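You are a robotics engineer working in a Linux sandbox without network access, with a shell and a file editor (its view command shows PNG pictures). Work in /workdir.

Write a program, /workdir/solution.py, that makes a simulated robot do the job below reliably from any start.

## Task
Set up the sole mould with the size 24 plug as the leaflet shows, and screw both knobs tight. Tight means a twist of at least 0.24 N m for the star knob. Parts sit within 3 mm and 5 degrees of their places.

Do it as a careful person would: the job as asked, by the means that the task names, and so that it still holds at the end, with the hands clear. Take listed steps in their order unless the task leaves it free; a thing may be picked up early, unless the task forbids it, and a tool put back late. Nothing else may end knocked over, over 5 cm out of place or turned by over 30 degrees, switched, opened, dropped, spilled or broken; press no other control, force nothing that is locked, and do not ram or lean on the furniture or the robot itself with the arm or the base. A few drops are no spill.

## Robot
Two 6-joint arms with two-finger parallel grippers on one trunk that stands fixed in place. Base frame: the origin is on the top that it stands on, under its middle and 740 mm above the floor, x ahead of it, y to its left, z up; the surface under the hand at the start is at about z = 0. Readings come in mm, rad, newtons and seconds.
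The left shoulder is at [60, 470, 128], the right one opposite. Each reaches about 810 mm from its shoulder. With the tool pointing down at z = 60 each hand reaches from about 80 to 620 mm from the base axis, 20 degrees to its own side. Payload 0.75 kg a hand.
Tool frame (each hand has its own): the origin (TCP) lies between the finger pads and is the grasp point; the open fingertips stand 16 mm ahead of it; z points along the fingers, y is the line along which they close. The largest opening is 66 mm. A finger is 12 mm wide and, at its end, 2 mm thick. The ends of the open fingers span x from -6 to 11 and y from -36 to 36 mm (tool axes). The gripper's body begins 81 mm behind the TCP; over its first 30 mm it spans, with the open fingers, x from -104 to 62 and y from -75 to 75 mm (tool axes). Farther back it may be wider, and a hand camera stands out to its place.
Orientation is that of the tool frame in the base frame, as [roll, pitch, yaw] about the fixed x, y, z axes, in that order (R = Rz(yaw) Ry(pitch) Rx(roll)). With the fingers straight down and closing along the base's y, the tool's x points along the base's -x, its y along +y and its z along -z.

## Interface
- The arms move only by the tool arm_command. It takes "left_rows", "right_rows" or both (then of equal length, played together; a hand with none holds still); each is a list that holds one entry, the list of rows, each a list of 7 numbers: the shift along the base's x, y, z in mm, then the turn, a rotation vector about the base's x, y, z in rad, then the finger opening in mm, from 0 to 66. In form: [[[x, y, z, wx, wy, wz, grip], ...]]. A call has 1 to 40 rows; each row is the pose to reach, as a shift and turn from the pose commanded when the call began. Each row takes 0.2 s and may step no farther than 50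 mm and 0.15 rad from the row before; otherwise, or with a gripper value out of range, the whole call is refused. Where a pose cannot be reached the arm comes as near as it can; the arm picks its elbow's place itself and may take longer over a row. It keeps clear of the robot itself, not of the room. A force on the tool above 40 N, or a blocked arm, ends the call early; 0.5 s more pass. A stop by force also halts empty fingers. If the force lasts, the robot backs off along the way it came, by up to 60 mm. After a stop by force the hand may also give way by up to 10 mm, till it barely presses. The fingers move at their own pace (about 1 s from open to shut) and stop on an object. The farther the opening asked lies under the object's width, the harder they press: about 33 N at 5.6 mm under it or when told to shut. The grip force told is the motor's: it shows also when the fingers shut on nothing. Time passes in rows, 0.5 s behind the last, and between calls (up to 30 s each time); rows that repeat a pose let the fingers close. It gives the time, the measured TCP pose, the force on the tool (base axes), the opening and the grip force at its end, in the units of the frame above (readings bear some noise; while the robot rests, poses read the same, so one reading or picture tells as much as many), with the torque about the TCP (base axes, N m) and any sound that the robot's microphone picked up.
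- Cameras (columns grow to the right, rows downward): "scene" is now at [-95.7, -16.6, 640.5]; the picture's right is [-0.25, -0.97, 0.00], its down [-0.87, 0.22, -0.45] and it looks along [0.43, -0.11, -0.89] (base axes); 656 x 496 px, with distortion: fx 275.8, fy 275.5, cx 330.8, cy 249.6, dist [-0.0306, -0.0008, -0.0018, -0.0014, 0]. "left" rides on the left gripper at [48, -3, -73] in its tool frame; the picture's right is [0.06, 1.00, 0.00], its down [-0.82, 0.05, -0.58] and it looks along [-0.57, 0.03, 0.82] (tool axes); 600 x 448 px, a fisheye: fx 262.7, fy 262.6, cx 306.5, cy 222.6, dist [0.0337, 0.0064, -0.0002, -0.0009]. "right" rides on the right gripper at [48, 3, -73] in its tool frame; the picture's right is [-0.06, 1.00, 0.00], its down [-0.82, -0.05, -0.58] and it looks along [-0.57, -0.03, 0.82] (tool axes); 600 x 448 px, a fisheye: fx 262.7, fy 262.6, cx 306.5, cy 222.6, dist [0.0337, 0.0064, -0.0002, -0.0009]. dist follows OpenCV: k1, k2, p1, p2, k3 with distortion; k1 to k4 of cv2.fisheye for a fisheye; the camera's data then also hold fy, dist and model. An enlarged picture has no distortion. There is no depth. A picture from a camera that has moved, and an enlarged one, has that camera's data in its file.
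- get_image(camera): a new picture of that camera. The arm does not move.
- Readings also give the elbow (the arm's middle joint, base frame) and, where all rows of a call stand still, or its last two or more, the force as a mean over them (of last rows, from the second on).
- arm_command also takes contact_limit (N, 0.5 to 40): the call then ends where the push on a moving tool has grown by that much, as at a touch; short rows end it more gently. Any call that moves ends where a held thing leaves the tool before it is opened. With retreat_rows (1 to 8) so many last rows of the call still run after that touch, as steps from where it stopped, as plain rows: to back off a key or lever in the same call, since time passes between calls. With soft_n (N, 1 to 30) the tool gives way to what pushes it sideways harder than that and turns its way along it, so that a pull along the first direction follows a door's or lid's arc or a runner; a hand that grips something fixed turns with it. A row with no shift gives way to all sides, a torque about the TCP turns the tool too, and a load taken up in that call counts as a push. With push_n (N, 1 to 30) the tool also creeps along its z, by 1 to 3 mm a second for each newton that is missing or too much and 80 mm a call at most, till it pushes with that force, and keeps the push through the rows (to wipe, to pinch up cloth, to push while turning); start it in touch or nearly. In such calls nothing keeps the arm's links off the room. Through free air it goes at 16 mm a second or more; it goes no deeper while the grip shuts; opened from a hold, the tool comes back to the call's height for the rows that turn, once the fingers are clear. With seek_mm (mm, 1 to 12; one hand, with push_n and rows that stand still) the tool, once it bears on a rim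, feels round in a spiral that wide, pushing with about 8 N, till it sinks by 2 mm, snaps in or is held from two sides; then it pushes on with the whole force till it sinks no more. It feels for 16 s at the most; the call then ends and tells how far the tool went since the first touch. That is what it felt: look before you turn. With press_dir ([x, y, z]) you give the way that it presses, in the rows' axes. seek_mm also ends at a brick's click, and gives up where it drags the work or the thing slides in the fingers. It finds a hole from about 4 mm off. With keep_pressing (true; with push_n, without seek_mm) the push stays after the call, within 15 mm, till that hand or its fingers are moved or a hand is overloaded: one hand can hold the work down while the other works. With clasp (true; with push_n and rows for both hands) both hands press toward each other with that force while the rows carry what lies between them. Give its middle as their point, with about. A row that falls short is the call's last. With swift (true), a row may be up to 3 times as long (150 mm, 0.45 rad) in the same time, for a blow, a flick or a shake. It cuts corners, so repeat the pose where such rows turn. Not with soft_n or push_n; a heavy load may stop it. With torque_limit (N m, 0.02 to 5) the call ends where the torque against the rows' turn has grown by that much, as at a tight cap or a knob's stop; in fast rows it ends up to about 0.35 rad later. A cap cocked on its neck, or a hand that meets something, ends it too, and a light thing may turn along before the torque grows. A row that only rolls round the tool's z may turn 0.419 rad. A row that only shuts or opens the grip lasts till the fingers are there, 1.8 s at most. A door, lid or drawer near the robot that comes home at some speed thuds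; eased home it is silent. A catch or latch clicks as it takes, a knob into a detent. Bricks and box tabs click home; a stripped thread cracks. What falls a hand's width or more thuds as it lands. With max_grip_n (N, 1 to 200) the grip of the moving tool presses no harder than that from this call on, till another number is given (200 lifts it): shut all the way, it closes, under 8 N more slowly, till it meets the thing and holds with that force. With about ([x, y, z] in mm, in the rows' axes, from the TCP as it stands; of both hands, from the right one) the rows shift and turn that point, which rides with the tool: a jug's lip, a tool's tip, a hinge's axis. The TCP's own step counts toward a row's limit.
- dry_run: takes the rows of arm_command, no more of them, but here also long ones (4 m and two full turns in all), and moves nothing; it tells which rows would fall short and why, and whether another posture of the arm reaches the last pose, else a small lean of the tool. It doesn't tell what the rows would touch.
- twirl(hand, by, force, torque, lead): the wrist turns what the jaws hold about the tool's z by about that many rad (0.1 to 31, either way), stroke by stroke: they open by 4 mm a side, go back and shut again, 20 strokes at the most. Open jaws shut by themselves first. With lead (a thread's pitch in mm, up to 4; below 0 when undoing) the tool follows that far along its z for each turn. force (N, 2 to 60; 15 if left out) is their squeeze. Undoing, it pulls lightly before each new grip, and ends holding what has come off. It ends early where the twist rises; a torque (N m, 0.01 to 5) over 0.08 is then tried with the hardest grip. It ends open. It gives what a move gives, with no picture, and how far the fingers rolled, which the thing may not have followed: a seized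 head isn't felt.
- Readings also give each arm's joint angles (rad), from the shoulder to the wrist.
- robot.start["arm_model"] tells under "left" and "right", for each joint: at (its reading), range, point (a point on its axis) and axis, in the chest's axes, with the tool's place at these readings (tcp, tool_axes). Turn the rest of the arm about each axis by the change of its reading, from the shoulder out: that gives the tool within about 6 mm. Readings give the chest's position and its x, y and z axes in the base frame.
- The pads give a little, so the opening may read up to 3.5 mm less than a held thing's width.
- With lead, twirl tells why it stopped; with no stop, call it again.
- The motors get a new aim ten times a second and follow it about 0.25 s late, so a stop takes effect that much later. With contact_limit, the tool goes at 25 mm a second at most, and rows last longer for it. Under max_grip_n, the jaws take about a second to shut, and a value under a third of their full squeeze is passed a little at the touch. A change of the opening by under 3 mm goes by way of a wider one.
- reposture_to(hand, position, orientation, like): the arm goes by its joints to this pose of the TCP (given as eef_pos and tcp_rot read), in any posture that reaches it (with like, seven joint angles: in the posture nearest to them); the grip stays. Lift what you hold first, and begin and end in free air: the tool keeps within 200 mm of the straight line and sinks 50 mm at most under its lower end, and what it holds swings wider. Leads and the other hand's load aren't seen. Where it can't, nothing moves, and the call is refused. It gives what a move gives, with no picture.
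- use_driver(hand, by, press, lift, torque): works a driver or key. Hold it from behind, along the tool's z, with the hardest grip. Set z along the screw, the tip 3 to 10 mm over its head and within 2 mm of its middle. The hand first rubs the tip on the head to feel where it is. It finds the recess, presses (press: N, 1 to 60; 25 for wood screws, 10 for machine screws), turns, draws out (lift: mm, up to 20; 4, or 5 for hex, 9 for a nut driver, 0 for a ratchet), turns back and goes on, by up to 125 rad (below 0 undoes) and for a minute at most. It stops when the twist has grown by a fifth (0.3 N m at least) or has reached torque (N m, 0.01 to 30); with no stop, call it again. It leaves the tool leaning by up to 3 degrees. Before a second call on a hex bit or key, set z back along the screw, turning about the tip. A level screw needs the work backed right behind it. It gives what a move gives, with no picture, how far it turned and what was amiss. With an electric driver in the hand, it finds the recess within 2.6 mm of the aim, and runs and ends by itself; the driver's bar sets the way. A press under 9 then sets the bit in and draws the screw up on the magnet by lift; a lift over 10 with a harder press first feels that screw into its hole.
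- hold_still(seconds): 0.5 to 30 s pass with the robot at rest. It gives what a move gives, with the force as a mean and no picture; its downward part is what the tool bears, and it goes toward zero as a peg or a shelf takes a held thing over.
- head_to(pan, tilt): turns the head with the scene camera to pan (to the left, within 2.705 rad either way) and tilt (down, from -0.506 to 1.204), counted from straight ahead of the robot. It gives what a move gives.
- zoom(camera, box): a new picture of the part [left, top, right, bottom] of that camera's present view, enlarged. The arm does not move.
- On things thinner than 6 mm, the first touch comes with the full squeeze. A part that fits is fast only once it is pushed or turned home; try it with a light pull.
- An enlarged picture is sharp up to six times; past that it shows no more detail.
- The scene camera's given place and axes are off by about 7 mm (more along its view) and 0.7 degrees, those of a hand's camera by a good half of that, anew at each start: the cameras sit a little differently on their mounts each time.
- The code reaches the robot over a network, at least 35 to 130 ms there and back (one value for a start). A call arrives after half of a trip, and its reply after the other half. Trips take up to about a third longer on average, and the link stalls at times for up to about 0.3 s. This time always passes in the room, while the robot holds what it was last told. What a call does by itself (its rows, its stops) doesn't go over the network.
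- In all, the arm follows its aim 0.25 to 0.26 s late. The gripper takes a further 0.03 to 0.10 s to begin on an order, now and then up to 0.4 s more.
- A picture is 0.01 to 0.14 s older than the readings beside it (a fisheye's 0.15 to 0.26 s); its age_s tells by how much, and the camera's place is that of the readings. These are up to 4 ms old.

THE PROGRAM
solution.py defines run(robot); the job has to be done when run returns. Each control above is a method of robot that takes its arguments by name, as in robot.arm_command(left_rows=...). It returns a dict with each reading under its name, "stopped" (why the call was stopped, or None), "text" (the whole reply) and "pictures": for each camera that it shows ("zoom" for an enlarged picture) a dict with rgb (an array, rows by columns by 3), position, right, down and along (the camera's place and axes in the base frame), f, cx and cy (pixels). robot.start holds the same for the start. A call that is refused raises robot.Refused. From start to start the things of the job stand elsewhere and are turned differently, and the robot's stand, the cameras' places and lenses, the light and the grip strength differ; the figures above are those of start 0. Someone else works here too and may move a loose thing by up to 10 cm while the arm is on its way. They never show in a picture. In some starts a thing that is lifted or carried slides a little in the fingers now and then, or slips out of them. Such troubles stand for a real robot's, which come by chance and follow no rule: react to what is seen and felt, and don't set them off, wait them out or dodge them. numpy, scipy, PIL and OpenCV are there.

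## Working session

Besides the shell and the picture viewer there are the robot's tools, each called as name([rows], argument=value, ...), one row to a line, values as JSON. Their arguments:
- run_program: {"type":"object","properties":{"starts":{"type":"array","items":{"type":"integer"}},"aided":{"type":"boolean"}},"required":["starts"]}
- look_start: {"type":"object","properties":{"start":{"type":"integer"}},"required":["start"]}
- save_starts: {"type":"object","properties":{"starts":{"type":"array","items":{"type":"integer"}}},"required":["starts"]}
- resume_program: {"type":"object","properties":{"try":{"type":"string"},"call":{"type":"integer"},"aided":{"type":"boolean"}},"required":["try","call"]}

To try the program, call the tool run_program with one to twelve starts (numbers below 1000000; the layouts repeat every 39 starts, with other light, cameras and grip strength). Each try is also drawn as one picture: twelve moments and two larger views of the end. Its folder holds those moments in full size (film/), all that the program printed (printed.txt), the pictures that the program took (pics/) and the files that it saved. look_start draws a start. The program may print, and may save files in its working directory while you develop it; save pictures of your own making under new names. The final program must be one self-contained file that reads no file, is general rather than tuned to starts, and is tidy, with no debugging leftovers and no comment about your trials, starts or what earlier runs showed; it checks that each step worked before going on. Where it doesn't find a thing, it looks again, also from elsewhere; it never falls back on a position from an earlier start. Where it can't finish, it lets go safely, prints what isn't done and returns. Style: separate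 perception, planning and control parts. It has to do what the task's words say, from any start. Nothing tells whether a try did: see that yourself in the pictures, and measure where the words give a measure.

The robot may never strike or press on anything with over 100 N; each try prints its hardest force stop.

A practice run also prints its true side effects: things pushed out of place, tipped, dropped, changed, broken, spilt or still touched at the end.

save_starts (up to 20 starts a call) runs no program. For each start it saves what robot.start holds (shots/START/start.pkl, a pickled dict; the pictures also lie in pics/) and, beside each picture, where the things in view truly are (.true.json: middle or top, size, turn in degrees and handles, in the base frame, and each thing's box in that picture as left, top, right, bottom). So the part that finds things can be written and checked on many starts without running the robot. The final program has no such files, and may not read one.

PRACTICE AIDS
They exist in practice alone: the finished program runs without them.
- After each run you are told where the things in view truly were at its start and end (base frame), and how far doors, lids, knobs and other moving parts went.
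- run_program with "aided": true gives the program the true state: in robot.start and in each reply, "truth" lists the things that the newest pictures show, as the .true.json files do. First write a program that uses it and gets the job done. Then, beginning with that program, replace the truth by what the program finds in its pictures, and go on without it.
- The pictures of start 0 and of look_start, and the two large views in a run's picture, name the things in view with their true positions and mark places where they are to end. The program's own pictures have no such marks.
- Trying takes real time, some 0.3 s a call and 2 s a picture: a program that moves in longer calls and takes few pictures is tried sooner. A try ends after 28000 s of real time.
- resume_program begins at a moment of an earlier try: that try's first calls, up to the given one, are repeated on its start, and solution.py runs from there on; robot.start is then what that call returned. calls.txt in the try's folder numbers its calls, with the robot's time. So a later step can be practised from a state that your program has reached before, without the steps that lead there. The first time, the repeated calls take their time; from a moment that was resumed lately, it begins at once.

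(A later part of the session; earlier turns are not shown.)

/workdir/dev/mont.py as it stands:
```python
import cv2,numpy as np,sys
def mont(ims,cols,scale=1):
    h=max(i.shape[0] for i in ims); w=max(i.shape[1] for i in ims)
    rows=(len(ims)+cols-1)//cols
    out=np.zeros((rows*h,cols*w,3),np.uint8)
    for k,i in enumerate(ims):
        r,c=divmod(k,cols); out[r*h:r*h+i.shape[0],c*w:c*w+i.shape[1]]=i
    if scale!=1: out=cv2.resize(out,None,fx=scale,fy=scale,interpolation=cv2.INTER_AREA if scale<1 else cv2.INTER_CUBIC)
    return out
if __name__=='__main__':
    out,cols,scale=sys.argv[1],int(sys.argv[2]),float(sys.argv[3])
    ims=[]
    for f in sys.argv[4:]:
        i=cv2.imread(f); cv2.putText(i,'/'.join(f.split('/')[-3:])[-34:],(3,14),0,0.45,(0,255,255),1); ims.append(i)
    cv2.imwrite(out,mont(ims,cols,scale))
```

resume_program(try="020_start11", call=410, aided=true)

```text
start 11: the program ran to its end; ended at 802 s after 164 calls; force stops 0; side effects: none; picture: runs/030_start11/film.png
truly, at the start (base frame, mm): heel insert middle [402.0, 225.0, 8.0], turned 45.0 degrees; waist insert middle [171.0, 2.0, 8.0], turned -136.0 degrees; toe insert middle [213.0, 229.0, 8.0], turned -121.0 degrees; size plug middle [99.0, 28.0, 8.0], turned -67.0 degrees; ring plate middle [356.0, 448.0, 7.0], turned -29.0 degrees; top plate middle [403.0, -266.0, 22.0], turned -1.0 degrees; star knob middle [115.0, -196.0, 14.0], turned -35.0 degrees; star knob middle [279.0, -148.0, 14.0], turned -96.0 degrees; sealed wax tin middle [595.0, -370.0, 30.0], turned -78.0 degrees; size plug middle [260.0, -310.0, 8.0], turned -90.0 degrees; size plug middle [205.0, -280.0, 8.0], turned -90.0 degrees
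truly, at the end (base frame, mm): ring plate middle [315.0, 30.0, 33.0], turned -90.0 degrees; top plate middle [315.0, 30.0, 59.0], turned -90.0 degrees; star knob middle [115.0, -196.0, 14.0], turned -35.0 degrees; star knob middle [352.0, -56.0, 61.0], turned 128.0 degrees; mould leaflet middle [584.0, 30.0, 133.0], turned -90.0 degrees; size plug middle [205.0, -280.0, 8.0], turned -90.0 degrees; size plug middle [260.0, -310.0, 8.0], turned -90.0 degrees; sealed wax tin middle [595.0, -370.0, 30.0], turned -78.0 degrees

(None, np.float64(0.034645256941354494)) 2.585688119422856 3.6
(None, np.float64(-0.00371256203448831)) -2.6363077033776503
knob 0.80 [-0.06 -0.27  4.64] yaw 24.5 tool [-1.01  0.06 30.99] -2.64
grip 34.3
(None, np.float64(0.031095666207177335)) 2.5779523857202835 7.3
(None, np.float64(0.006476438993743763)) -2.643902524907839
knob 0.79 [-0.03 -0.28  3.62] yaw 25.4 tool [-1.57  0.14 29.76] -2.64
grip 34.3
(None, np.float64(-0.015606729751489797)) 2.5717040398661797 1.9
(None, np.float64(0.017512593644476025)) -2.6512545756197863
knob 0.82 [-0.01 -0.23  2.63] yaw 26.9 tool [-1.08 -0.18 28.68] -2.65
grip 34.1
(None, np.float64(0.014308228525870386)) 2.5652588697321743 7.9
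(None, np.float64(-0.01106539064535987)) -2.663450835460667
knob 0.82 [-0.01 -0.31  1.6 ] yaw 28.6 tool [-1.27 -0.16 27.58] -2.66
grip 34.1
-2.58/0.04/34.1 -2.48/0.03/34.1 -2.37/0.02/34.1 -2.27/0.03/34.1 -2.17/0.03/34.1 -2.08/0.07/34.1 -1.98/0.01/34.1 -1.87/0.04/34.1 -1.78/0.05/34.1 -1.68/0.01/34.1 -1.58/0.02/34.1 -1.48/0.05/34.1 -1.37/0.06/34.1 -1.27/0.06/34.1 -1.18/0.03/34.1 -1.08/0.04/34.1 -0.98/0.06/34.1 -0.88/0.09/34.1 -0.77/0.05/34.1 -0.67/0.06/34.1 -0.58/0.04/34.1 -0.47/0.03/34.1 -0.37/0.03/34.1 -0.28/0.06/34.1 -0.17/0.07/34.1 -0.08/0.07/34.1 0.03/0.06/34.1 0.12/0.12/34.1 0.22/0.02/34.1 0.32/0.04/34.1 0.42/0.00/34.1 0.52/0.05/34.1 0.62/0.06/34.1 0.72/0.05/34.1 0.82/0.02/34.1 0.92/0.04/34.1 1.02/0.05/34.1 1.12/0.04/34.1 1.22/0.07/34.1 1.33/0.02/34.1 1.42/0.02/34.1 1.52/0.04/34.1 1.62/0.07/34.1 1.72/0.06/34.1 1.82/0.06/34.1 1.92/0.04/34.1 2.02/0.06/34.1 2.12/0.05/34.1 2.22/0.04/34.1 2.32/0.07/34.1 2.42/0.03/34.1 2.52/0.05/34.1 (None, np.float64(0.052695553864225836)) -2.7019420548322097
knob 0.82 [ 0.03 -0.38  0.5 ] yaw -28.1 tool [-1.35 -0.42 26.24] -2.7
grip 34.1
-2.61/0.04/34.1 -2.52/0.04/34.1 -2.41/0.02/34.1 -2.31/0.02/34.1 -2.21/0.05/34.1 -2.11/0.03/34.1 -2.02/0.03/34.1 -1.91/0.04/34.1 -1.81/0.02/34.1 -1.71/-0.00/34.1 -1.61/0.01/34.1 -1.51/0.02/34.1 -1.41/0.02/34.1 -1.31/0.02/34.1 -1.21/0.00/34.1 -1.11/0.01/34.1 -1.02/0.06/34.1 -0.91/0.00/34.1 -0.82/0.04/34.1 -0.71/0.05/34.1 -0.61/0.05/34.1 -0.52/0.09/34.1 -0.43/0.23/34.1 -0.35/0.33/34.1 -0.26/0.41/33.9 -0.16/0.46/33.4 -0.08/0.62/33.4 TIGHT None [-0.02, 0.11, 0.52] 0]
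right joints allow a turn about the tool's z of: [2.967, -2.967]
chest position: [0.1, -0.1, 128.0]
chest axes: [[1.0, 0.0, 0.0001], [0.0, 1.0, 0.0], [-0.0001, 0.0, 1.0]]
head pan, tilt: [0.0, 1.0]
knob 0.88 [ 0.04 -0.07  0.11] yaw 9.1 tool [-1.59 -0.59 27.13] -0.01
```

```bash
cd /workdir; grep -v "settle\|held" runs/030_start11/printed.txt | head -24 | cut -c1-330
```

```text
  at [-0.1  0.4  0.3 -0.   0.5 -0.2]
  gripped 34.3 32.5 28.1
hover [-0.5 -0.8 13.7 -0.2  0.1  0.1] F [-0.9, 0.1, 0.2]
hover [-0.1  0.2 14.9  0.1  0.2 -0.4] F [0.3, -0.3, 0.4]
hover [ 0.6 -0.6 15.3 -0.3 -0.1  0.2] F [0.2, 0.1, 0.8]
down [ 0.3  0.2 10.8  0.   0.2  0. ] F [0.2, -1.0, 0.9]
down [-0.2 -0.2  7.2 -0.7  0.1  0.4] F [0.8, -0.2, 11.8]
[-3.05  3.05]
(None, np.float64(0.02645364899490905)) [ 0.97  0.58  1.22 -0.06  1.34  2.59]
(None, np.float64(-0.036500211787428384)) -2.6251632403105822
knob 0.82 [-0.06 -0.34  6.71] yaw 22.3 tool [-2.3   0.01 28.25] -2.63
grip 34.3
(None, np.float64(0.050994073831831105)) 2.5912675091714577 3.4
(None, np.float64(-0.00908014252192528)) -2.631246168320789
knob 0.82 [-0.02 -0.24  5.68] yaw 23.0 tool [-1.46  0.19 31.89] -2.63
grip 34.3
(None, np.float64(0.034645256941354494)) 2.585688119422856 3.6
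(None, np.float64(-0.00371256203448831)) -2.6363077033776503
knob 0.80 [-0.06 -0.27  4.64] yaw 24.5 tool [-1.01  0.06 30.99] -2.64
grip 34.3
(None, np.float64(0.031095666207177335)) 2.5779523857202835 7.3
(None, np.float64(0.006476438993743763)) -2.643902524907839
knob 0.79 [-0.03 -0.28  3.62] yaw 25.4 tool [-1.57  0.14 29.76] -2.64
grip 34.3
```

```bash
cd /workdir; export OMP_NUM_THREADS=1 OPENBLAS_NUM_THREADS=1; python3 - <<'EOF'
import cv2,glob,sys
sys.path.insert(0,'dev')
from mont import mont
z=sorted(glob.glob('runs/020_start11/pics/0*_zoom.png'))[:2]+sorted(glob.glob('runs/020_start0/pics/0*_zoom.png'))[1:2]
ims=[cv2.imread(f) for f in z]+[cv2.imread(f) for f in sorted(glob.glob('runs/030_start11/pics/*_right.png'))[-3:]]
cv2.imwrite('tmp/m.png',mont(ims[:3],3,0.6));print([i.shape for i in ims])
cv2.imwrite('tmp/m2.png',cv2.resize(cv2.imread('runs/030_start11/film/'+sorted(__import__('os').listdir('runs/030_start11/film'))[-1])[120:330,230:520],None,fx=3,fy=3,interpolation=cv2.INTER_CUBIC))
EOF
```

```text
[(502, 656, 3), (502, 656, 3), (502, 656, 3), (448, 600, 3), (448, 600, 3), (448, 600, 3)]
```

View /workdir/tmp/m.png

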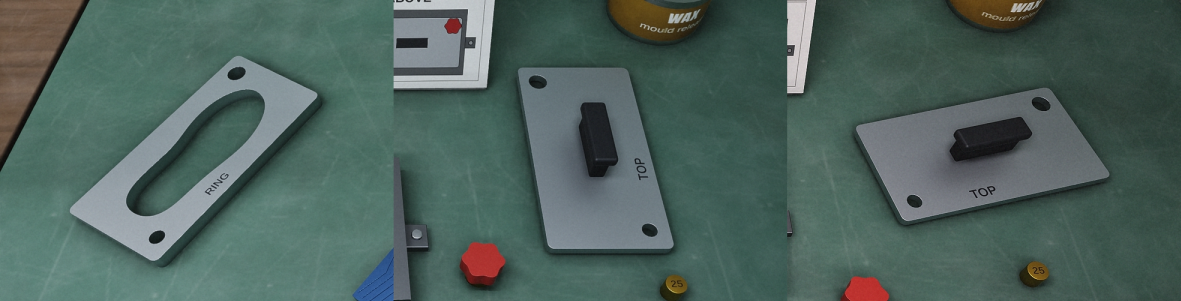

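```bash
cd /workdir; ls src dev; wc -l src/*.py; cat src/00_head.py src/01_debug.py src/10_geometry.py src/15_arms.py src/20_shapes.py
```

```text
dev:
a8.py
build.sh
cam.py
ck.py
col.py
d1.py
dig.py
e2.py
e3.py
e4.py
exp.py
fing.py
fing2.py
geo0.py
geo1.py
geo2.py
geo3.py
hand1.py
hand2.py
hand3.py
kin.py
lib.py
mk.sh
mont.py
p1.py
plot.py
s1.py
s2.py
s3.py
shape.py
t1.py
t10.py
t11.py
t1a.py
t2.py
t3.py
t3a.py
t3b.py
t4.py
t4a.py
t4b.py
t5.py
t6.py
t7.py
t8.py
t9.py
wall.py
wall2.py
x1.py
x2.py
x3.py

src:
00_head.py
01_debug.py
10_geometry.py
15_arms.py
20_shapes.py
30_camera.py
33_search.py
35_fingers.py
38_calibration.py
40_scene.py
45_eye.py
50_plan.py
70_hand.py
80_job.py
   13 src/00_head.py
    1 src/01_debug.py
   84 src/10_geometry.py
   41 src/15_arms.py
  158 src/20_shapes.py
  226 src/30_camera.py
  127 src/33_search.py
   75 src/35_fingers.py
   63 src/38_calibration.py
  168 src/40_scene.py
   89 src/45_eye.py
  217 src/50_plan.py
  165 src/70_hand.py
   74 src/80_job.py
 1501 total
"""Sets up the sole mould: heel and toe, waist, size 24 plug, ring plate, top plate, two knobs.

The file has four parts: geometry (frames, the arms, the shapes of the parts), perception, planning and
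control. Lengths are in mm, angles in rad. Poses are 4 x 4 matrices in the world frame, which is the base
frame as the scene camera sees it, levelled on the table top.
"""
import re

import cv2
import numpy as np
from scipy.interpolate import CubicSpline
from scipy.spatial.transform import Rotation

DEBUG = True
# ======================================================================================================
# Geometry
# ======================================================================================================

UP = np.array([0.0, 0.0, 1.0])


def turn(vector):
    return cv2.Rodrigues(np.asarray(vector, float))[0]


def turn_vector(rotation):
    return Rotation.from_matrix(rotation).as_rotvec()


def about_y(angle):
    c, s = np.cos(angle), np.sin(angle)
    return np.array([[c, 0, s], [0, 1, 0], [-s, 0, c]])


def about_z(angle):
    c, s = np.cos(angle), np.sin(angle)
    return np.array([[c, -s, 0], [s, c, 0], [0, 0, 1]])


def frame(rotation=None, place=(0, 0, 0)):
    pose = np.eye(4)
    if rotation is not None:
        pose[:3, :3] = rotation
    pose[:3, 3] = place
    return pose


def flat(x, y, yaw=0.0, z=0.0):
    return frame(about_z(yaw), (x, y, z))


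def inverse(pose):
    return frame(pose[:3, :3].T, -pose[:3, :3].T @ pose[:3, 3])


def carry(pose, points):
    return np.asarray(points, float) @ pose[:3, :3].T + pose[:3, 3]


def shifted(pose, by):
    return frame(pose[:3, :3], pose[:3, 3] + by)


def nudged(pose, step):
    """The pose shifted by step[:3] and turned about its own origin by step[3:], both in world axes."""
    return frame(turn(step[3:]) @ pose[:3, :3], pose[:3, 3] + step[:3])


def difference(pose, other):
    """The step that takes other to pose."""
    return np.r_[pose[:3, 3] - other[:3, 3], turn_vector(pose[:3, :3] @ other[:3, :3].T)]


def yaw_of(pose):
    return np.arctan2(pose[1, 0], pose[0, 0])


def tilt_of(pose):
    return np.arccos(np.clip(pose[2, 2], -1, 1))


def wrapped(angle, period=2 * np.pi):
    return (angle + period / 2) % period - period / 2


def norm(vectors):
    return np.linalg.norm(vectors, axis=-1)


def unit(vectors):
    return vectors / (norm(vectors)[..., None] + 1e-12)


def fingers_down(yaw):
    """The tool's axes with the fingers straight down and its x along the given heading."""
    return about_z(yaw) @ np.diag([1.0, -1.0, -1.0])


# ---- The arms. Joints: waist, shoulder, elbow, forearm roll, wrist pitch, wrist roll. ----

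SIDES = {"left": -1, "right": 1}
UPPER_ARM = np.array([59.55, 0.0, 300.0])
FOREARM = 300.0
WRIST_TO_TCP = 199.7


class Kinematics:
    def __init__(self, start, side):
        model = start["arm_model"][side]
        self.sense = SIDES[side]
        self.shoulder = np.add(model["point"][1], start["chest position"])
        self.limits = np.delete(np.array(model["range"]), 2, 0)

    def chain(self, joints):
        """The tool's pose, and a point on each joint's axis with that axis."""
        rotation, point, points, axes = np.eye(3), self.shoulder, [], []
        links = (0 * UP, UPPER_ARM, FOREARM * UP, 0 * UP, 0 * UP, WRIST_TO_TCP * UP)
        for angle, rolls, link in zip(joints, (1, 0, 0, 1, 0, 1), links):
            points.append(point)
            axes.append(self.sense * rotation[:, 2] if rolls else rotation[:, 1])
            rotation = rotation @ (about_z(self.sense * angle) if rolls else about_y(angle))
            point = point + rotation @ link
        return frame(rotation, point), np.array(points), np.array(axes)

    def pose(self, joints):
        return self.chain(joints)[0]

    def joints(self, pose):
        """The joint angles with the elbow up; a pose out of reach gives the stretched arm."""
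        wrist = pose[:3, 3] - WRIST_TO_TCP * pose[:3, 2] - self.shoulder
        heading, out = np.arctan2(wrist[1], wrist[0]), np.hypot(wrist[0], wrist[1])
        upper, kink = norm(UPPER_ARM), np.arctan2(UPPER_ARM[0], UPPER_ARM[2])
        bend = np.arccos(np.clip((wrist @ wrist - upper ** 2 - FOREARM ** 2) / (2 * upper * FOREARM), -1, 1))
        lift = np.arctan2(out, wrist[2]) - np.arctan2(FOREARM * np.sin(bend), upper + FOREARM * np.cos(bend)) - kink
        hand = (about_z(heading) @ about_y(lift + bend + kink)).T @ pose[:3, :3]
        return np.array([self.sense * heading, lift, bend + kink, self.sense * np.arctan2(hand[1, 2], hand[0, 2]),
                         np.arccos(np.clip(hand[2, 2], -1, 1)), self.sense * np.arctan2(hand[2, 1], -hand[2, 0])])


# ---- Shapes. A part's frame lies under its middle, with x from heel to toe. ----

def respaced(points, step=0.5):
    loop = np.r_[points, points[:1]]
    run = np.r_[0, np.cumsum(norm(np.diff(loop, axis=0)))]
    at = np.linspace(0, run[-1], int(run[-1] / step), endpoint=False)
    return np.c_[np.interp(at, run, loop[:, 0]), np.interp(at, run, loop[:, 1])]


def outward(outline):
    along = unit(np.roll(outline, -1, 0) - np.roll(outline, 1, 0))
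    return np.c_[along[:, 1], -along[:, 0]]


def circle(radius, middle=(0, 0), ripple=0.0):
    angle = np.linspace(0, 2 * np.pi, 240, endpoint=False)
    return respaced((radius + ripple * np.cos(6 * angle))[:, None] * np.c_[np.cos(angle), np.sin(angle)] + middle)


def rectangle(length, width, radius=0.0, middle=(0, 0)):
    points = []
    for k, corner in enumerate([(1, 1), (-1, 1), (-1, -1), (1, -1)]):
        angle = np.linspace(k, k + 1, 8) * np.pi / 2
        centre = np.multiply(corner, (length / 2 - radius, width / 2 - radius))
        points.extend(centre + (radius + 1e-3) * np.c_[np.cos(angle), np.sin(angle)])
    return respaced(np.array(points) + middle)


SOLE_POINTS = [
    (78.0, 3.0), (76.7, 10.4), (70.6, 19.1), (60.0, 26.0), (49.9, 29.6), (39.9, 31.1), (30.0, 31.4), (20.0, 30.5),
    (10.0, 28.5), (0.1, 26.3), (-10.0, 25.0), (-20.0, 24.7), (-35.0, 24.9), (-50.0, 24.7), (-60.0, 23.2),
    (-70.2, 18.3), (-76.3, 9.6), (-77.9, -1.0), (-76.0, -10.5), (-69.8, -18.7), (-59.9, -23.6), (-50.0, -25.3),
    (-35.0, -26.0), (-20.0, -27.2), (-5.0, -29.2), (10.0, -31.3), (20.0, -32.2), (30.0, -32.0), (40.0, -30.5),
    (50.0, -27.8), (60.2, -23.3), (70.2, -15.6), (76.5, -5.0)]


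def sole(inset=0.0, first=-99.0, last=99.0):
    """The cavity's outline, drawn in by inset and cut off at two places along its length."""
    loop = np.array(SOLE_POINTS + SOLE_POINTS[:1], float)
    run = np.r_[0, np.cumsum(norm(np.diff(loop, axis=0)))]
    outline = CubicSpline(run, loop, bc_type="periodic")(np.linspace(0, run[-1], 1600, endpoint=False))
    outline -= inset * outward(outline)
    return respaced(outline[(outline[:, 0] >= first) & (outline[:, 0] <= last)])


class Prism:
    """An upright prism with holes. edges names the edges that show: t(op), b(ottom) and s(ides)."""

    def __init__(self, outline, bottom, top, holes=(), edges="tbs", hole_edges="tb"):
        self.bottom, self.top = bottom, top
        self.loops = [(outline, outward(outline), edges)] + [(hole, -outward(hole), hole_edges) for hole in holes]
        self.corner = outline.min(0) - 12
        size = np.ceil((outline.max(0) + 12 - self.corner) * 4).astype(int)
        inside = np.zeros(size[::-1], np.uint8)
        for k, (loop, _, _) in enumerate(self.loops):
            cv2.fillPoly(inside, [np.rint((loop - self.corner) * 64).astype(np.int32)], int(k == 0), shift=4)
        self.depth = (cv2.distanceTransform(inside, cv2.DIST_L2, 5)
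                      - cv2.distanceTransform(1 - inside, cv2.DIST_L2, 5)) / 4

    def depth_at(self, points):
        """How far the points lie inside the outline, seen from above; below zero outside it."""
        cell = np.rint((points[..., :2] - self.corner) * 4).astype(int)
        return self.depth[np.clip(cell[..., 1], 0, len(self.depth) - 1),
                          np.clip(cell[..., 0], 0, self.depth.shape[1] - 1)]

    def hides(self, points, eye, margin):
        """Which points the prism covers, grown by margin, for an eye that lies above them."""
        rise = np.maximum(eye[2] - points[:, 2], 1e-3)
        low = np.maximum(self.bottom, points[:, 2] + 0.8)
        heights = low[:, None] + (self.top - low)[:, None] * np.linspace(0, 1, 7)
        passing = points[:, None] + ((heights - points[:, 2:]) / rise[:, None])[..., None] * (eye - points)[:, None]
        return (low < self.top) & (self.depth_at(passing).max(1) > -margin)

    def edge_points(self, eye, spacing):
        """Rows of point, direction and weight along the edges that are turned to the eye."""
        rows = []
        for loop, normal, edges in self.loops:
            facing = np.sum(normal * unit(eye[:2] - loop), 1)
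            wall = np.sum(normal * (eye[:2] - loop), 1) / np.hypot(norm(eye[:2] - loop), eye[2] - self.bottom)
            smooth = np.sum(np.roll(normal, 2, 0) * np.roll(normal, -2, 0), 1) > 0.7
            chosen = smooth & (np.arange(len(loop)) % int(np.clip(spacing * 2, 1, len(loop) // 12)) == 0)
            along = np.c_[-normal[:, 1], normal[:, 0], np.zeros(len(loop))]
            for letter, height, keep, weight in (("t", self.top, chosen, 1.0),
                                                 ("b", self.bottom, chosen & (wall > 0.1), 0.5)):
                if letter in edges:
                    count = keep.sum()
                    rows.append(np.c_[loop[keep], np.full(count, height), along[keep], np.full(count, weight)])
            if "s" in edges:
                heights = np.arange(self.bottom + 1.5, self.top - 1, min(spacing, 3.0))
                for k in np.flatnonzero(facing * np.roll(facing, -1) < 0):
                    rows.append(np.c_[np.tile(loop[k], (len(heights), 1)), heights,
                                      np.tile([0, 0, 1, 0.7], (len(heights), 1))])
        return np.concatenate(rows) if rows else np.zeros((0, 7))


MOULD_TOP = 25.6
CAVITY_FLOOR = 17.8
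INSERT_HEIGHT = 15.7
RING_THICKNESS = 13.9
TOP_BOSS = 2.6
TOP_THICKNESS = 10.1
PLATES_TOP = MOULD_TOP + RING_THICKNESS + TOP_THICKNESS - TOP_BOSS
STUD_TOP = 59.8
POSTS = ((-86.0, -37.0), (86.0, 37.0))
PLUG_IN_WAIST = (-1.0, 0.1)
PLATE_HOLES = [circle(6.75, POSTS[0]), circle(8.75, POSTS[1])]

# Where each part's frame lies in the mould's frame when the part is in its place.
SEATS = {
    "heel": flat(-54.0, -0.65, z=CAVITY_FLOOR),
    "toe": flat(44.1, -0.4, z=CAVITY_FLOOR),
    "waist": flat(-9.9, -1.3, z=CAVITY_FLOOR),
    "plug": flat(-10.9, -1.2, z=CAVITY_FLOOR),
    "ring": flat(0, 0, z=MOULD_TOP),
    "top": flat(0, 0, z=MOULD_TOP + RING_THICKNESS - TOP_BOSS),
}

SHAPES = {
    "mould": [Prism(rectangle(230, 144), CAVITY_FLOOR, MOULD_TOP, [sole(0.15)], edges="t"),
              Prism(rectangle(230, 144), 0, CAVITY_FLOOR, edges="b"),
              Prism(circle(5.9, POSTS[0]), MOULD_TOP, 46, edges="bs"),
              Prism(circle(7.95, POSTS[1]), MOULD_TOP, 46, edges="bs"),
              Prism(circle(3.9, POSTS[0]), 50, STUD_TOP - 1, edges="s"),
              Prism(circle(3.9, POSTS[1]), 50, STUD_TOP - 1, edges="s"),
              Prism(circle(3.0, POSTS[0]), STUD_TOP - 1, STUD_TOP, edges="t"),
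              Prism(circle(3.0, POSTS[1]), STUD_TOP - 1, STUD_TOP, edges="t"),
              Prism(rectangle(266, 16), 2, CAVITY_FLOOR, edges="")],
    "heel": [Prism(sole(0.87, last=-30.7) - (-54.0, -0.65), 0, INSERT_HEIGHT)],
    "toe": [Prism(sole(0.81, first=10.9) - (44.1, -0.4), 0, INSERT_HEIGHT)],
    "waist": [Prism(sole(1.11, -27.75, 13.35) - (-7.2, -1.2), 0, INSERT_HEIGHT, [circle(9.46, PLUG_IN_WAIST)])],
    "plug": [Prism(circle(8.8), 0, 15.4)],
    "ring": [Prism(rectangle(210, 110, 6.3), 0, RING_THICKNESS, [sole()] + PLATE_HOLES)],
    "top": [Prism(rectangle(210, 110, 6.3), 0, TOP_THICKNESS, PLATE_HOLES, hole_edges="t"),
            Prism(rectangle(60, 12.2, 1), TOP_THICKNESS, 35, edges="bs"),
            Prism(rectangle(68, 21, 2), 35, 42, edges="")],
    "knob": [Prism(circle(16.76, ripple=1.31), 12.9, 26.5), Prism(circle(12.15), 0, 12.9, edges="bs")],
    "leaflet": [Prism(rectangle(24, 420), 0, 6, edges="")]
    + [Prism(rectangle(200 - 0.57 * z, 432, middle=(83 + 0.285 * z, 0)), z, z + 22, edges="")
       for z in range(0, 264, 22)],
    "tin": [Prism(circle(49), 0, 60)],
    "pole": [Prism(circle(55), 0, 40), Prism(circle(32), 40, 700)],
    "foot": [Prism(circle(95), 0, 9), Prism(circle(62), 9, 170)],
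}
PERIOD = {"plug": 0.0, "tin": 0.0, "knob": np.pi / 3}

DIGITS = {
    2: [(-4.1, 1.8), (-3.5, 2.6), (-2.4, 2.85), (-1.2, 2.5), (-0.8, 1.4), (-1.35, 0.2), (-3.5, -1.7), (-4.1, -2.7),
        (-0.5, -2.7)],
    3: [(1.0, 1.85), (1.6, 2.65), (2.7, 2.9), (3.9, 2.5), (4.3, 1.55), (3.7, 0.5), (2.3, 0.05), (3.85, -0.35),
        (4.45, -1.45), (3.9, -2.5), (2.6, -2.85), (1.4, -2.5), (0.9, -1.65)],
    4: [(3.7, -3.0), (3.7, 2.85), (0.65, -1.3), (4.8, -1.3)],
    5: [(4.55, 2.8), (1.5, 2.8), (1.2, 0.3), (2.85, 0.8), (4.1, 0.3), (4.55, -1.0), (4.0, -2.4), (2.65, -2.85),
        (1.45, -2.5), (1.0, -1.8)],
}
PLUG_SIZES = (23, 24, 25)
WANTED_SIZE = 24
```

```bash
cd /workdir; cat src/70_hand.py src/80_job.py; cat dev/ck.py dev/x3.py dev/build.sh
```

```text
# ======================================================================================================
# Control
# ======================================================================================================

class Setback(Exception):
    """A step did not work; it may work after a new look at the table."""


class Hand:
    """Moves one arm to true poses, making up for its calibration and for the give in its joints.

    A joint rests below its command by its sag and trails it by its friction, so the command leads by both.
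    The trim is what the last landings still missed by.
    """

    def __init__(self, robot, side):
        self.robot, self.side = robot, side
        self.arm = Kinematics(robot.start, side)
        self.calibration = Calibration(self.arm)
        self.eye = Eye(robot, side, self.calibration)
        self.grip = OPEN
        self.held = None
        self.parked = False
        self.trim, self.landings = np.zeros(6), 0
        self.take(robot.start)
        self.command = self.command_for(self.joints)

    def take(self, reply):
        self.reply = reply
        self.joints = self.arm.joints(tool_reading(reply, self.side))
        self.opening = reply[self.side + "_gripper_width"]
        self.push = reply[self.side + "_force"][2]
        return reply

    @property
    def pose(self):
        return self.calibration.pose(self.joints)

    def command_for(self, joints, way=0.0):
        """The command that brings the joints to these angles, each turning the given way (-1 to 1)."""
        reach = norm((self.arm.pose(joints)[:3, 3] - self.arm.shoulder)[:2]) / 1000
        sag = np.array([0, 0.040 * reach, 0.008, 0, 0, 0])
        friction = np.array([0.0014, 0.027 * reach, 0.005, 0.0015, 0.0035, 0.0023])
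        return joints - sag + way * friction + self.trim

    def joints_for(self, pose):
        """The joint readings at which the tool truly has this pose."""
        asked = self.arm.pose(self.calibration.rough_joints(pose))
        for _ in range(3):
            asked = nudged(asked, difference(pose, self.calibration.pose(self.arm.joints(asked))))
        return self.arm.joints(asked)

    def dry_run(self, path):
        """What the robot says about a way through a list of joint angles, and how many rows that took."""
        origin, before, rows, last = self.arm.pose(self.command), self.joints, [], np.zeros(3)
        for joints in path:
            count = int(np.clip(abs(joints - before).max() / 0.3, 1, 36 // len(path)))
            for k in range(count):
                step = difference(self.arm.pose(self.command_for(before + (joints - before) * (k + 1) / count)), origin)
                turns = [step[3:] + 2 * np.pi * whole * unit(step[3:]) for whole in (-1, 0, 1)]
                last = turns[np.argmin(norm(turns - last))]
                rows.append([*map(float, step[:3]), *map(float, last), float(self.grip)])
            before = joints
        try:
            return self.robot.dry_run(**{self.side + "_rows": [rows]})["text"], len(rows)
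        except self.robot.Refused as why:
            DEBUG and print("  dry refused", why)
            return "", len(rows)

    def can_follow(self, path):
        text = self.dry_run(path)[0]
        DEBUG and "fall short" in text and print("  dry:", text[:300])
        return "fall short" not in text

    def can_reach(self, poses):
        text, count = self.dry_run([self.joints_for(pose) for pose in poses])
        return str(count) not in re.findall(r"\d+", text.split("(")[0])

    def check(self, reply):
        self.parked = False
        if self.take(reply)["stopped"]:
            self.command = self.joints
            raise Setback(f"the {self.side} arm was stopped: {reply['stopped']}")

    def send(self, rows):
        self.check(self.robot.arm_command(**{self.side + "_rows": [rows]}))

    def drive(self, commands, pace):
        """Leads the command through a list of joint angles, by pace mm a row at most."""
        poses = [self.arm.pose(self.command)]
        for before, joints in zip([self.command] + commands, commands):
            probes = [self.arm.pose(before + (joints - before) * k / 8) for k in range(9)]
            steps = np.array([difference(b, a) for a, b in zip(probes, probes[1:])])
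            count = int(np.ceil(8 * max(norm(steps[:, :3]).max() / pace, norm(steps[:, 3:]).max() / 0.14, 0.1)))
            poses += [self.arm.pose(before + (joints - before) * (k + 1) / count) for k in range(count)]
        origin, rows = poses[0], []
        for previous, pose in zip(poses, poses[1:] + poses[-1:]):
            if len(rows) == 40 or norm(difference(pose, origin)[3:]) > 2.8:
                self.send(rows)
                origin, rows = previous, []
            rows.append([*map(float, difference(pose, origin)), float(self.grip)])
        self.send(rows)
        self.command = commands[-1]

    def follow(self, path, pace=35.0):
        """Leads the joints through a list of angles."""
        ways = np.clip(np.diff([self.joints, *path], axis=0) / 0.002, -1, 1)
        self.drive([self.command_for(joints, way) for joints, way in zip(path, ways)], pace)
        self.landings = 0

    def go(self, *poses, pace=15.0):
        """Moves along straight lines."""
        path, before = [], self.pose
        for pose in poses:
            step = difference(pose, before)
            count = 1 + int(norm(step[:3]) / 15)
            path += [self.joints_for(nudged(before, step * (k + 1) / count)) for k in range(count)]
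            before = pose
        self.follow(path, pace)

    def aim(self, command):
        """Sets a command close to the present one, by the joints, which is the arm's most exact way."""
        pose = self.arm.pose(command)
        try:
            self.check(self.robot.reposture_to(
                hand=self.side, position=pose[:3, 3].tolist(), like=np.insert(command, 2, 0).tolist(),
                orientation=Rotation.from_matrix(pose[:3, :3]).as_euler("xyz").tolist()))
            self.command = command
        except self.robot.Refused as why:
            DEBUG and print("  reposture refused", why)
            self.drive([command], 15.0)

    def descent(self, pose, rise):
        """The joints above a pose and at it, and the way that each one turns in between."""
        top, end = self.joints_for(shifted(pose, rise * UP)), self.joints_for(pose)
        return top, end, np.where(end - top > -0.0005, 1.0, -1.0)

    def lower(self, pose, rise=5.0, touching=False):
        """Comes down on a pose from above. Each joint arrives from the same side every time, so its miss repeats."""
        top, end, way = self.descent(pose, rise)
        self.aim(self.command_for(top - 0.004 * way, -way))
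        self.aim(self.command_for(end, way))
        if not touching:
            self.landings += 1
            self.trim = self.trim + (end - self.joints) / min(self.landings, 3)

    def sway(self, pose, shifts):
        """Sinks to a pose while waist and wrist alone, which have little friction, shift the tool sideways."""
        _, end, way = self.descent(pose, 5.0)
        start, nimble = self.joints, [0, 4]
        slope = self.calibration.model(end)[2][:2, nimble]
        commands, before = [], start
        for k, shift in enumerate(shifts):
            joints = start + (end - start) * min(1, 2 * (k + 1) / len(shifts))
            joints[nimble] += np.linalg.solve(slope, shift)
            way[nimble] = np.clip((joints - before)[nimble] / 0.001, -1, 1)
            commands.append(self.command_for(joints, way))
            before = joints
        self.drive(commands, 15.0)

        self.grip = opening
        self.send([[0.0] * 6 + [float(opening)]] * 2)


class Job:
    def __init__(self, robot):
        self.robot = robot
        self.scene = Scene(robot)
        self.hands = [Hand(robot, side) for side in SIDES]
        self.planner = Planner(self.scene, self.hands)

    def park(self, hand):
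        if not hand.parked:
            place = np.array([290, -450 * SIDES[hand.side], 300])
            hand.follow(self.planner.route(hand, frame(fingers_down(np.pi), place)), pace=48)
            hand.parked = True

    def survey(self):
        for hand in self.hands:
            self.park(hand)
        self.scene.survey(self.scene.overlook())

    def wake(self, hand):
        """Makes room for a hand, and before its first work lets it get its bearings over the mould."""
        for other in self.hands:
            if other is not hand:
                self.park(other)
        if hand.eye.mount is not None:
            return
        for heading, height in ((0.7, 130), (-0.5, 110), (1.7, 120)):
            side = SIDES[hand.side]
            place = self.scene.mould.place + (-70, -90 * side, height)
            hand.follow(self.planner.route(hand, frame(fingers_down(np.pi + heading * side), place)))
            if hand.eye.mount is not None or hand.eye.find_mount(hand.opening):
                self.look(hand)

    def look(self, hand, target=None, focus=None):
        sight = hand.eye.take(hand.joints, hand.opening, focus)
        if hand.held:
            hand.held.cov = np.diag(np.square([1.5, 0.7, 1.5, 0.03, 0.06, 0.03]))
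            before = hand.held.pose
            share = hand.eye.measure_held(sight, hand.held)
            DEBUG and print("  held", round(share, 2), (difference(hand.held.pose, before) * [1, 1, 1, 57, 57, 57]).round(1))
        for thing in self.scene.things:
            thing.cov = lying(thing.kind, *((0, 0) if thing.kind in ("mould", "leaflet") else (2.0, 0.03) if thing is target else (0.6, 0.008)))
        shares = hand.eye.settle(sight, self.scene.things)
        return sight, shares or {}

    def pick(self, move):
        hand, thing, grasp = move.hand, move.thing, move.grasp
        hand.grip = grasp.opening
        hand.follow(self.planner.route(hand, approach(thing.pose @ grasp.entry)[1]))
        if self.look(hand, thing)[1].get(thing, 0) < 0.55:
            raise Setback(f"the {thing.kind} is not where it was")
        hand.go(approach(thing.pose @ grasp.entry)[0])
        if self.look(hand, thing)[1].get(thing, 0) < 0.55:
            raise Setback(f"the {thing.kind} is not where it was")
        hand.lower(shifted(thing.pose @ grasp.entry, 14 * UP))
        hand.lower(thing.pose @ grasp.entry, 14)
        if thing.kind == "toe":
            hand.go(thing.pose @ grasp.tool)
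        DEBUG and print("  at", (difference(hand.pose, thing.pose @ grasp.tool) * [1, 1, 1, 57, 57, 57]).round(1))
        hand.set_grip(0)
        DEBUG and print("  gripped", hand.opening, grasp.width, hand.reply[hand.side + "_gripper_force"])
        self.scene.things.remove(thing)
        hand.held = Thing(thing.kind, inverse(hand.pose) @ thing.pose)
        hand.held.pose[1, 3] = inverse(grasp.tool)[1, 3]
        hand.go(*approach(hand.pose))
        self.look(hand)

    def seat(self, move):
        hand, kind, goal = move.hand, move.thing.kind, move.goal
        near, over = approach(shifted(goal, DROP[kind] * UP) @ inverse(hand.held.pose), RISE.get(kind, 22.0))
        hand.follow(self.planner.route(hand, over))
        self.look(hand)
        hand.go(shifted(goal, (RIM[kind] + 10) * UP) @ inverse(hand.held.pose))
        self.look(hand)
        self.experiment(move)

import pickle,os,time
np.set_printoptions(precision=2,suppress=True,linewidth=200)
class Counting:
    def __init__(s,r,n=0): s.r=r;s.n=n;s.start=r.start;s.Refused=r.Refused
    def __getattr__(s,k):
        f=getattr(s.r,k)
        def g(**a):
            s.n+=1
            return f(**a)
        return g
def save(j,name,robot):
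    class P(pickle.Pickler):
        def persistent_id(s,o):
            if o is robot: return 'robot'
            if isinstance(o,type) and globals().get(o.__name__) is o: return ('c',o.__name__)
            if isinstance(o,Prism):
                for k,v in SHAPES.items():
                    for i,p in enumerate(v):
                        if p is o: return ('p',k,i)
    print('CHECKPOINT',name,robot.n,j.hands[0].reply['time_s'],j.hands[1].reply['time_s'])
    with open(name+'.pkl','wb') as f: P(f).dump((j,robot.n))
def load(path,robot):
    class U(pickle.Unpickler):
        def persistent_load(s,i): return robot if i=='robot' else globals()[i[1]] if i[0]=='c' else SHAPES[i[1]][i[2]]
    j,robot.n=U(open(path,'rb')).load();return j
def rep(hand,goal,tag):
    print(tag,(difference(hand.pose@hand.held.pose,goal)*[1,1,1,57,57,57]).round(1),'F',hand.reply[hand.side+'_force'])
def knob_pose(self,hand,goal):
    sight=hand.eye.take(hand.joints,hand.opening)
    t=Thing('knob',inverse(hand.pose)@shifted(goal,self.h*UP),[1.5,1.5,4,.01,.01,.3])
    sh=hand.eye.measure_held(sight,t);hand.eye.settle(sight,self.scene.things)
    P=hand.pose@t.pose;self.h=P[2,3]-goal[2,3]
    print('knob %.2f'%sh,difference(P,goal)[:3],'yaw %.1f'%np.degrees(wrapped(yaw_of(P),np.pi/3)),'tool',difference(hand.pose,goal)[:3],hand.joints[5].round(2))
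def experiment(self,move):
    hand,goal=move.hand,move.goal;R=self.robot
    global DEBUG;DEBUG=False
    for k in range(3):
        hand.lower(shifted(goal,(RIM['knob']+2)*UP)@inverse(hand.held.pose));self.look(hand);rep(hand,goal,'hover')
    hand.lower(shifted(goal,(RIM['knob']-3.5)*UP)@inverse(hand.held.pose),6,True);self.look(hand);rep(hand,goal,'down')
    if (hand.pose@hand.held.pose)[2,3]-goal[2,3]>10.8:
        a=np.linspace(0,6*np.pi,25)[1:];hand.sway(shifted(goal,(RIM['knob']-5)*UP)@inverse(hand.held.pose),np.c_[np.cos(a),np.sin(a)]*np.minimum(1.5,np.minimum(a/3,(a[-1]-a)/2))[:,None]);self.look(hand);rep(hand,goal,'swayed')
    hand.lower(shifted(goal,6*UP)@inverse(hand.held.pose),2,True);self.look(hand);rep(hand,goal,'down')
    print(hand.arm.limits[5]);sg=SIDES[hand.side];self.h=7.5
    def roll(by,pace,**o):
        n=int(np.ceil(abs(by)/pace));c=hand.command.copy();T=hand.arm.pose(c);z=T[:3,2]
        r=R.arm_command(**{hand.side+'_rows':[[[0,0,0,*map(float,z*by*min(1,(k+1)/n)),float(hand.grip)] for k in range(n+1)]]},**o);hand.take(r)
        hand.command=hand.joints if r['stopped'] else c+[0,0,0,0,0,by*sg]
        return r['stopped'],-np.dot(r[hand.side+'_wrist_torque'],z)
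    print(roll(2.6-hand.joints[5]*sg,.3,torque_limit=.2),hand.joints)
    yaw=None
    for k in range(12):
        yaw=yaw_of(hand.pose);hand.set_grip(50);hand.held=None
        print(roll(-5*np.pi/3,.41),hand.joints[5]);knob_pose(self,hand,goal)
        T=frame(fingers_down(yaw+5*np.pi/3),goal[:3,3]+(self.h+28)*UP);hand.lower(T,3);hand.set_grip(0);print('grip',hand.opening)
        if self.h>1.8: print(roll(5*np.pi/3,.3,torque_limit=.2),hand.joints[5],hand.push);continue
        for i in range(52):
            q=hand.joints[5];st,tq=roll(.1,.1);print('%.2f/%.2f/%.1f'%(hand.joints[5],tq,hand.opening),end=' ')
            if tq>.5 or st: break
        else: continue
        print('TIGHT',st,R.hold_still(seconds=1.)[hand.side+'_wrist_torque'],hand.reply['text'][-200:]);hand.set_grip(50);knob_pose(self,hand,goal);break
Job.experiment=experiment
def run(robot):
    robot=Counting(robot);j=load('/workdir/runs/020_start11/top.pkl',robot)
    for h in j.hands: h.trim=np.zeros(6);h.landings=0;h.command=h.command_for(h.joints)
    j.scene.all('top')[0].pose[2,3]=SEATS['top'][2,3]
    M=j.scene.mould.pose
    t=max(j.scene.all('knob'),key=lambda t:t.place[0])
    m=j.planner.transfer(t,[M@flat(*POSTS[1],k*np.pi/6,PLATES_TOP) for k in range(12)])
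    j.wake(m.hand);j.pick(m);j.seat(m)
#!/bin/bash
cd /workdir; cat src/*.py $@ > solution.py
```

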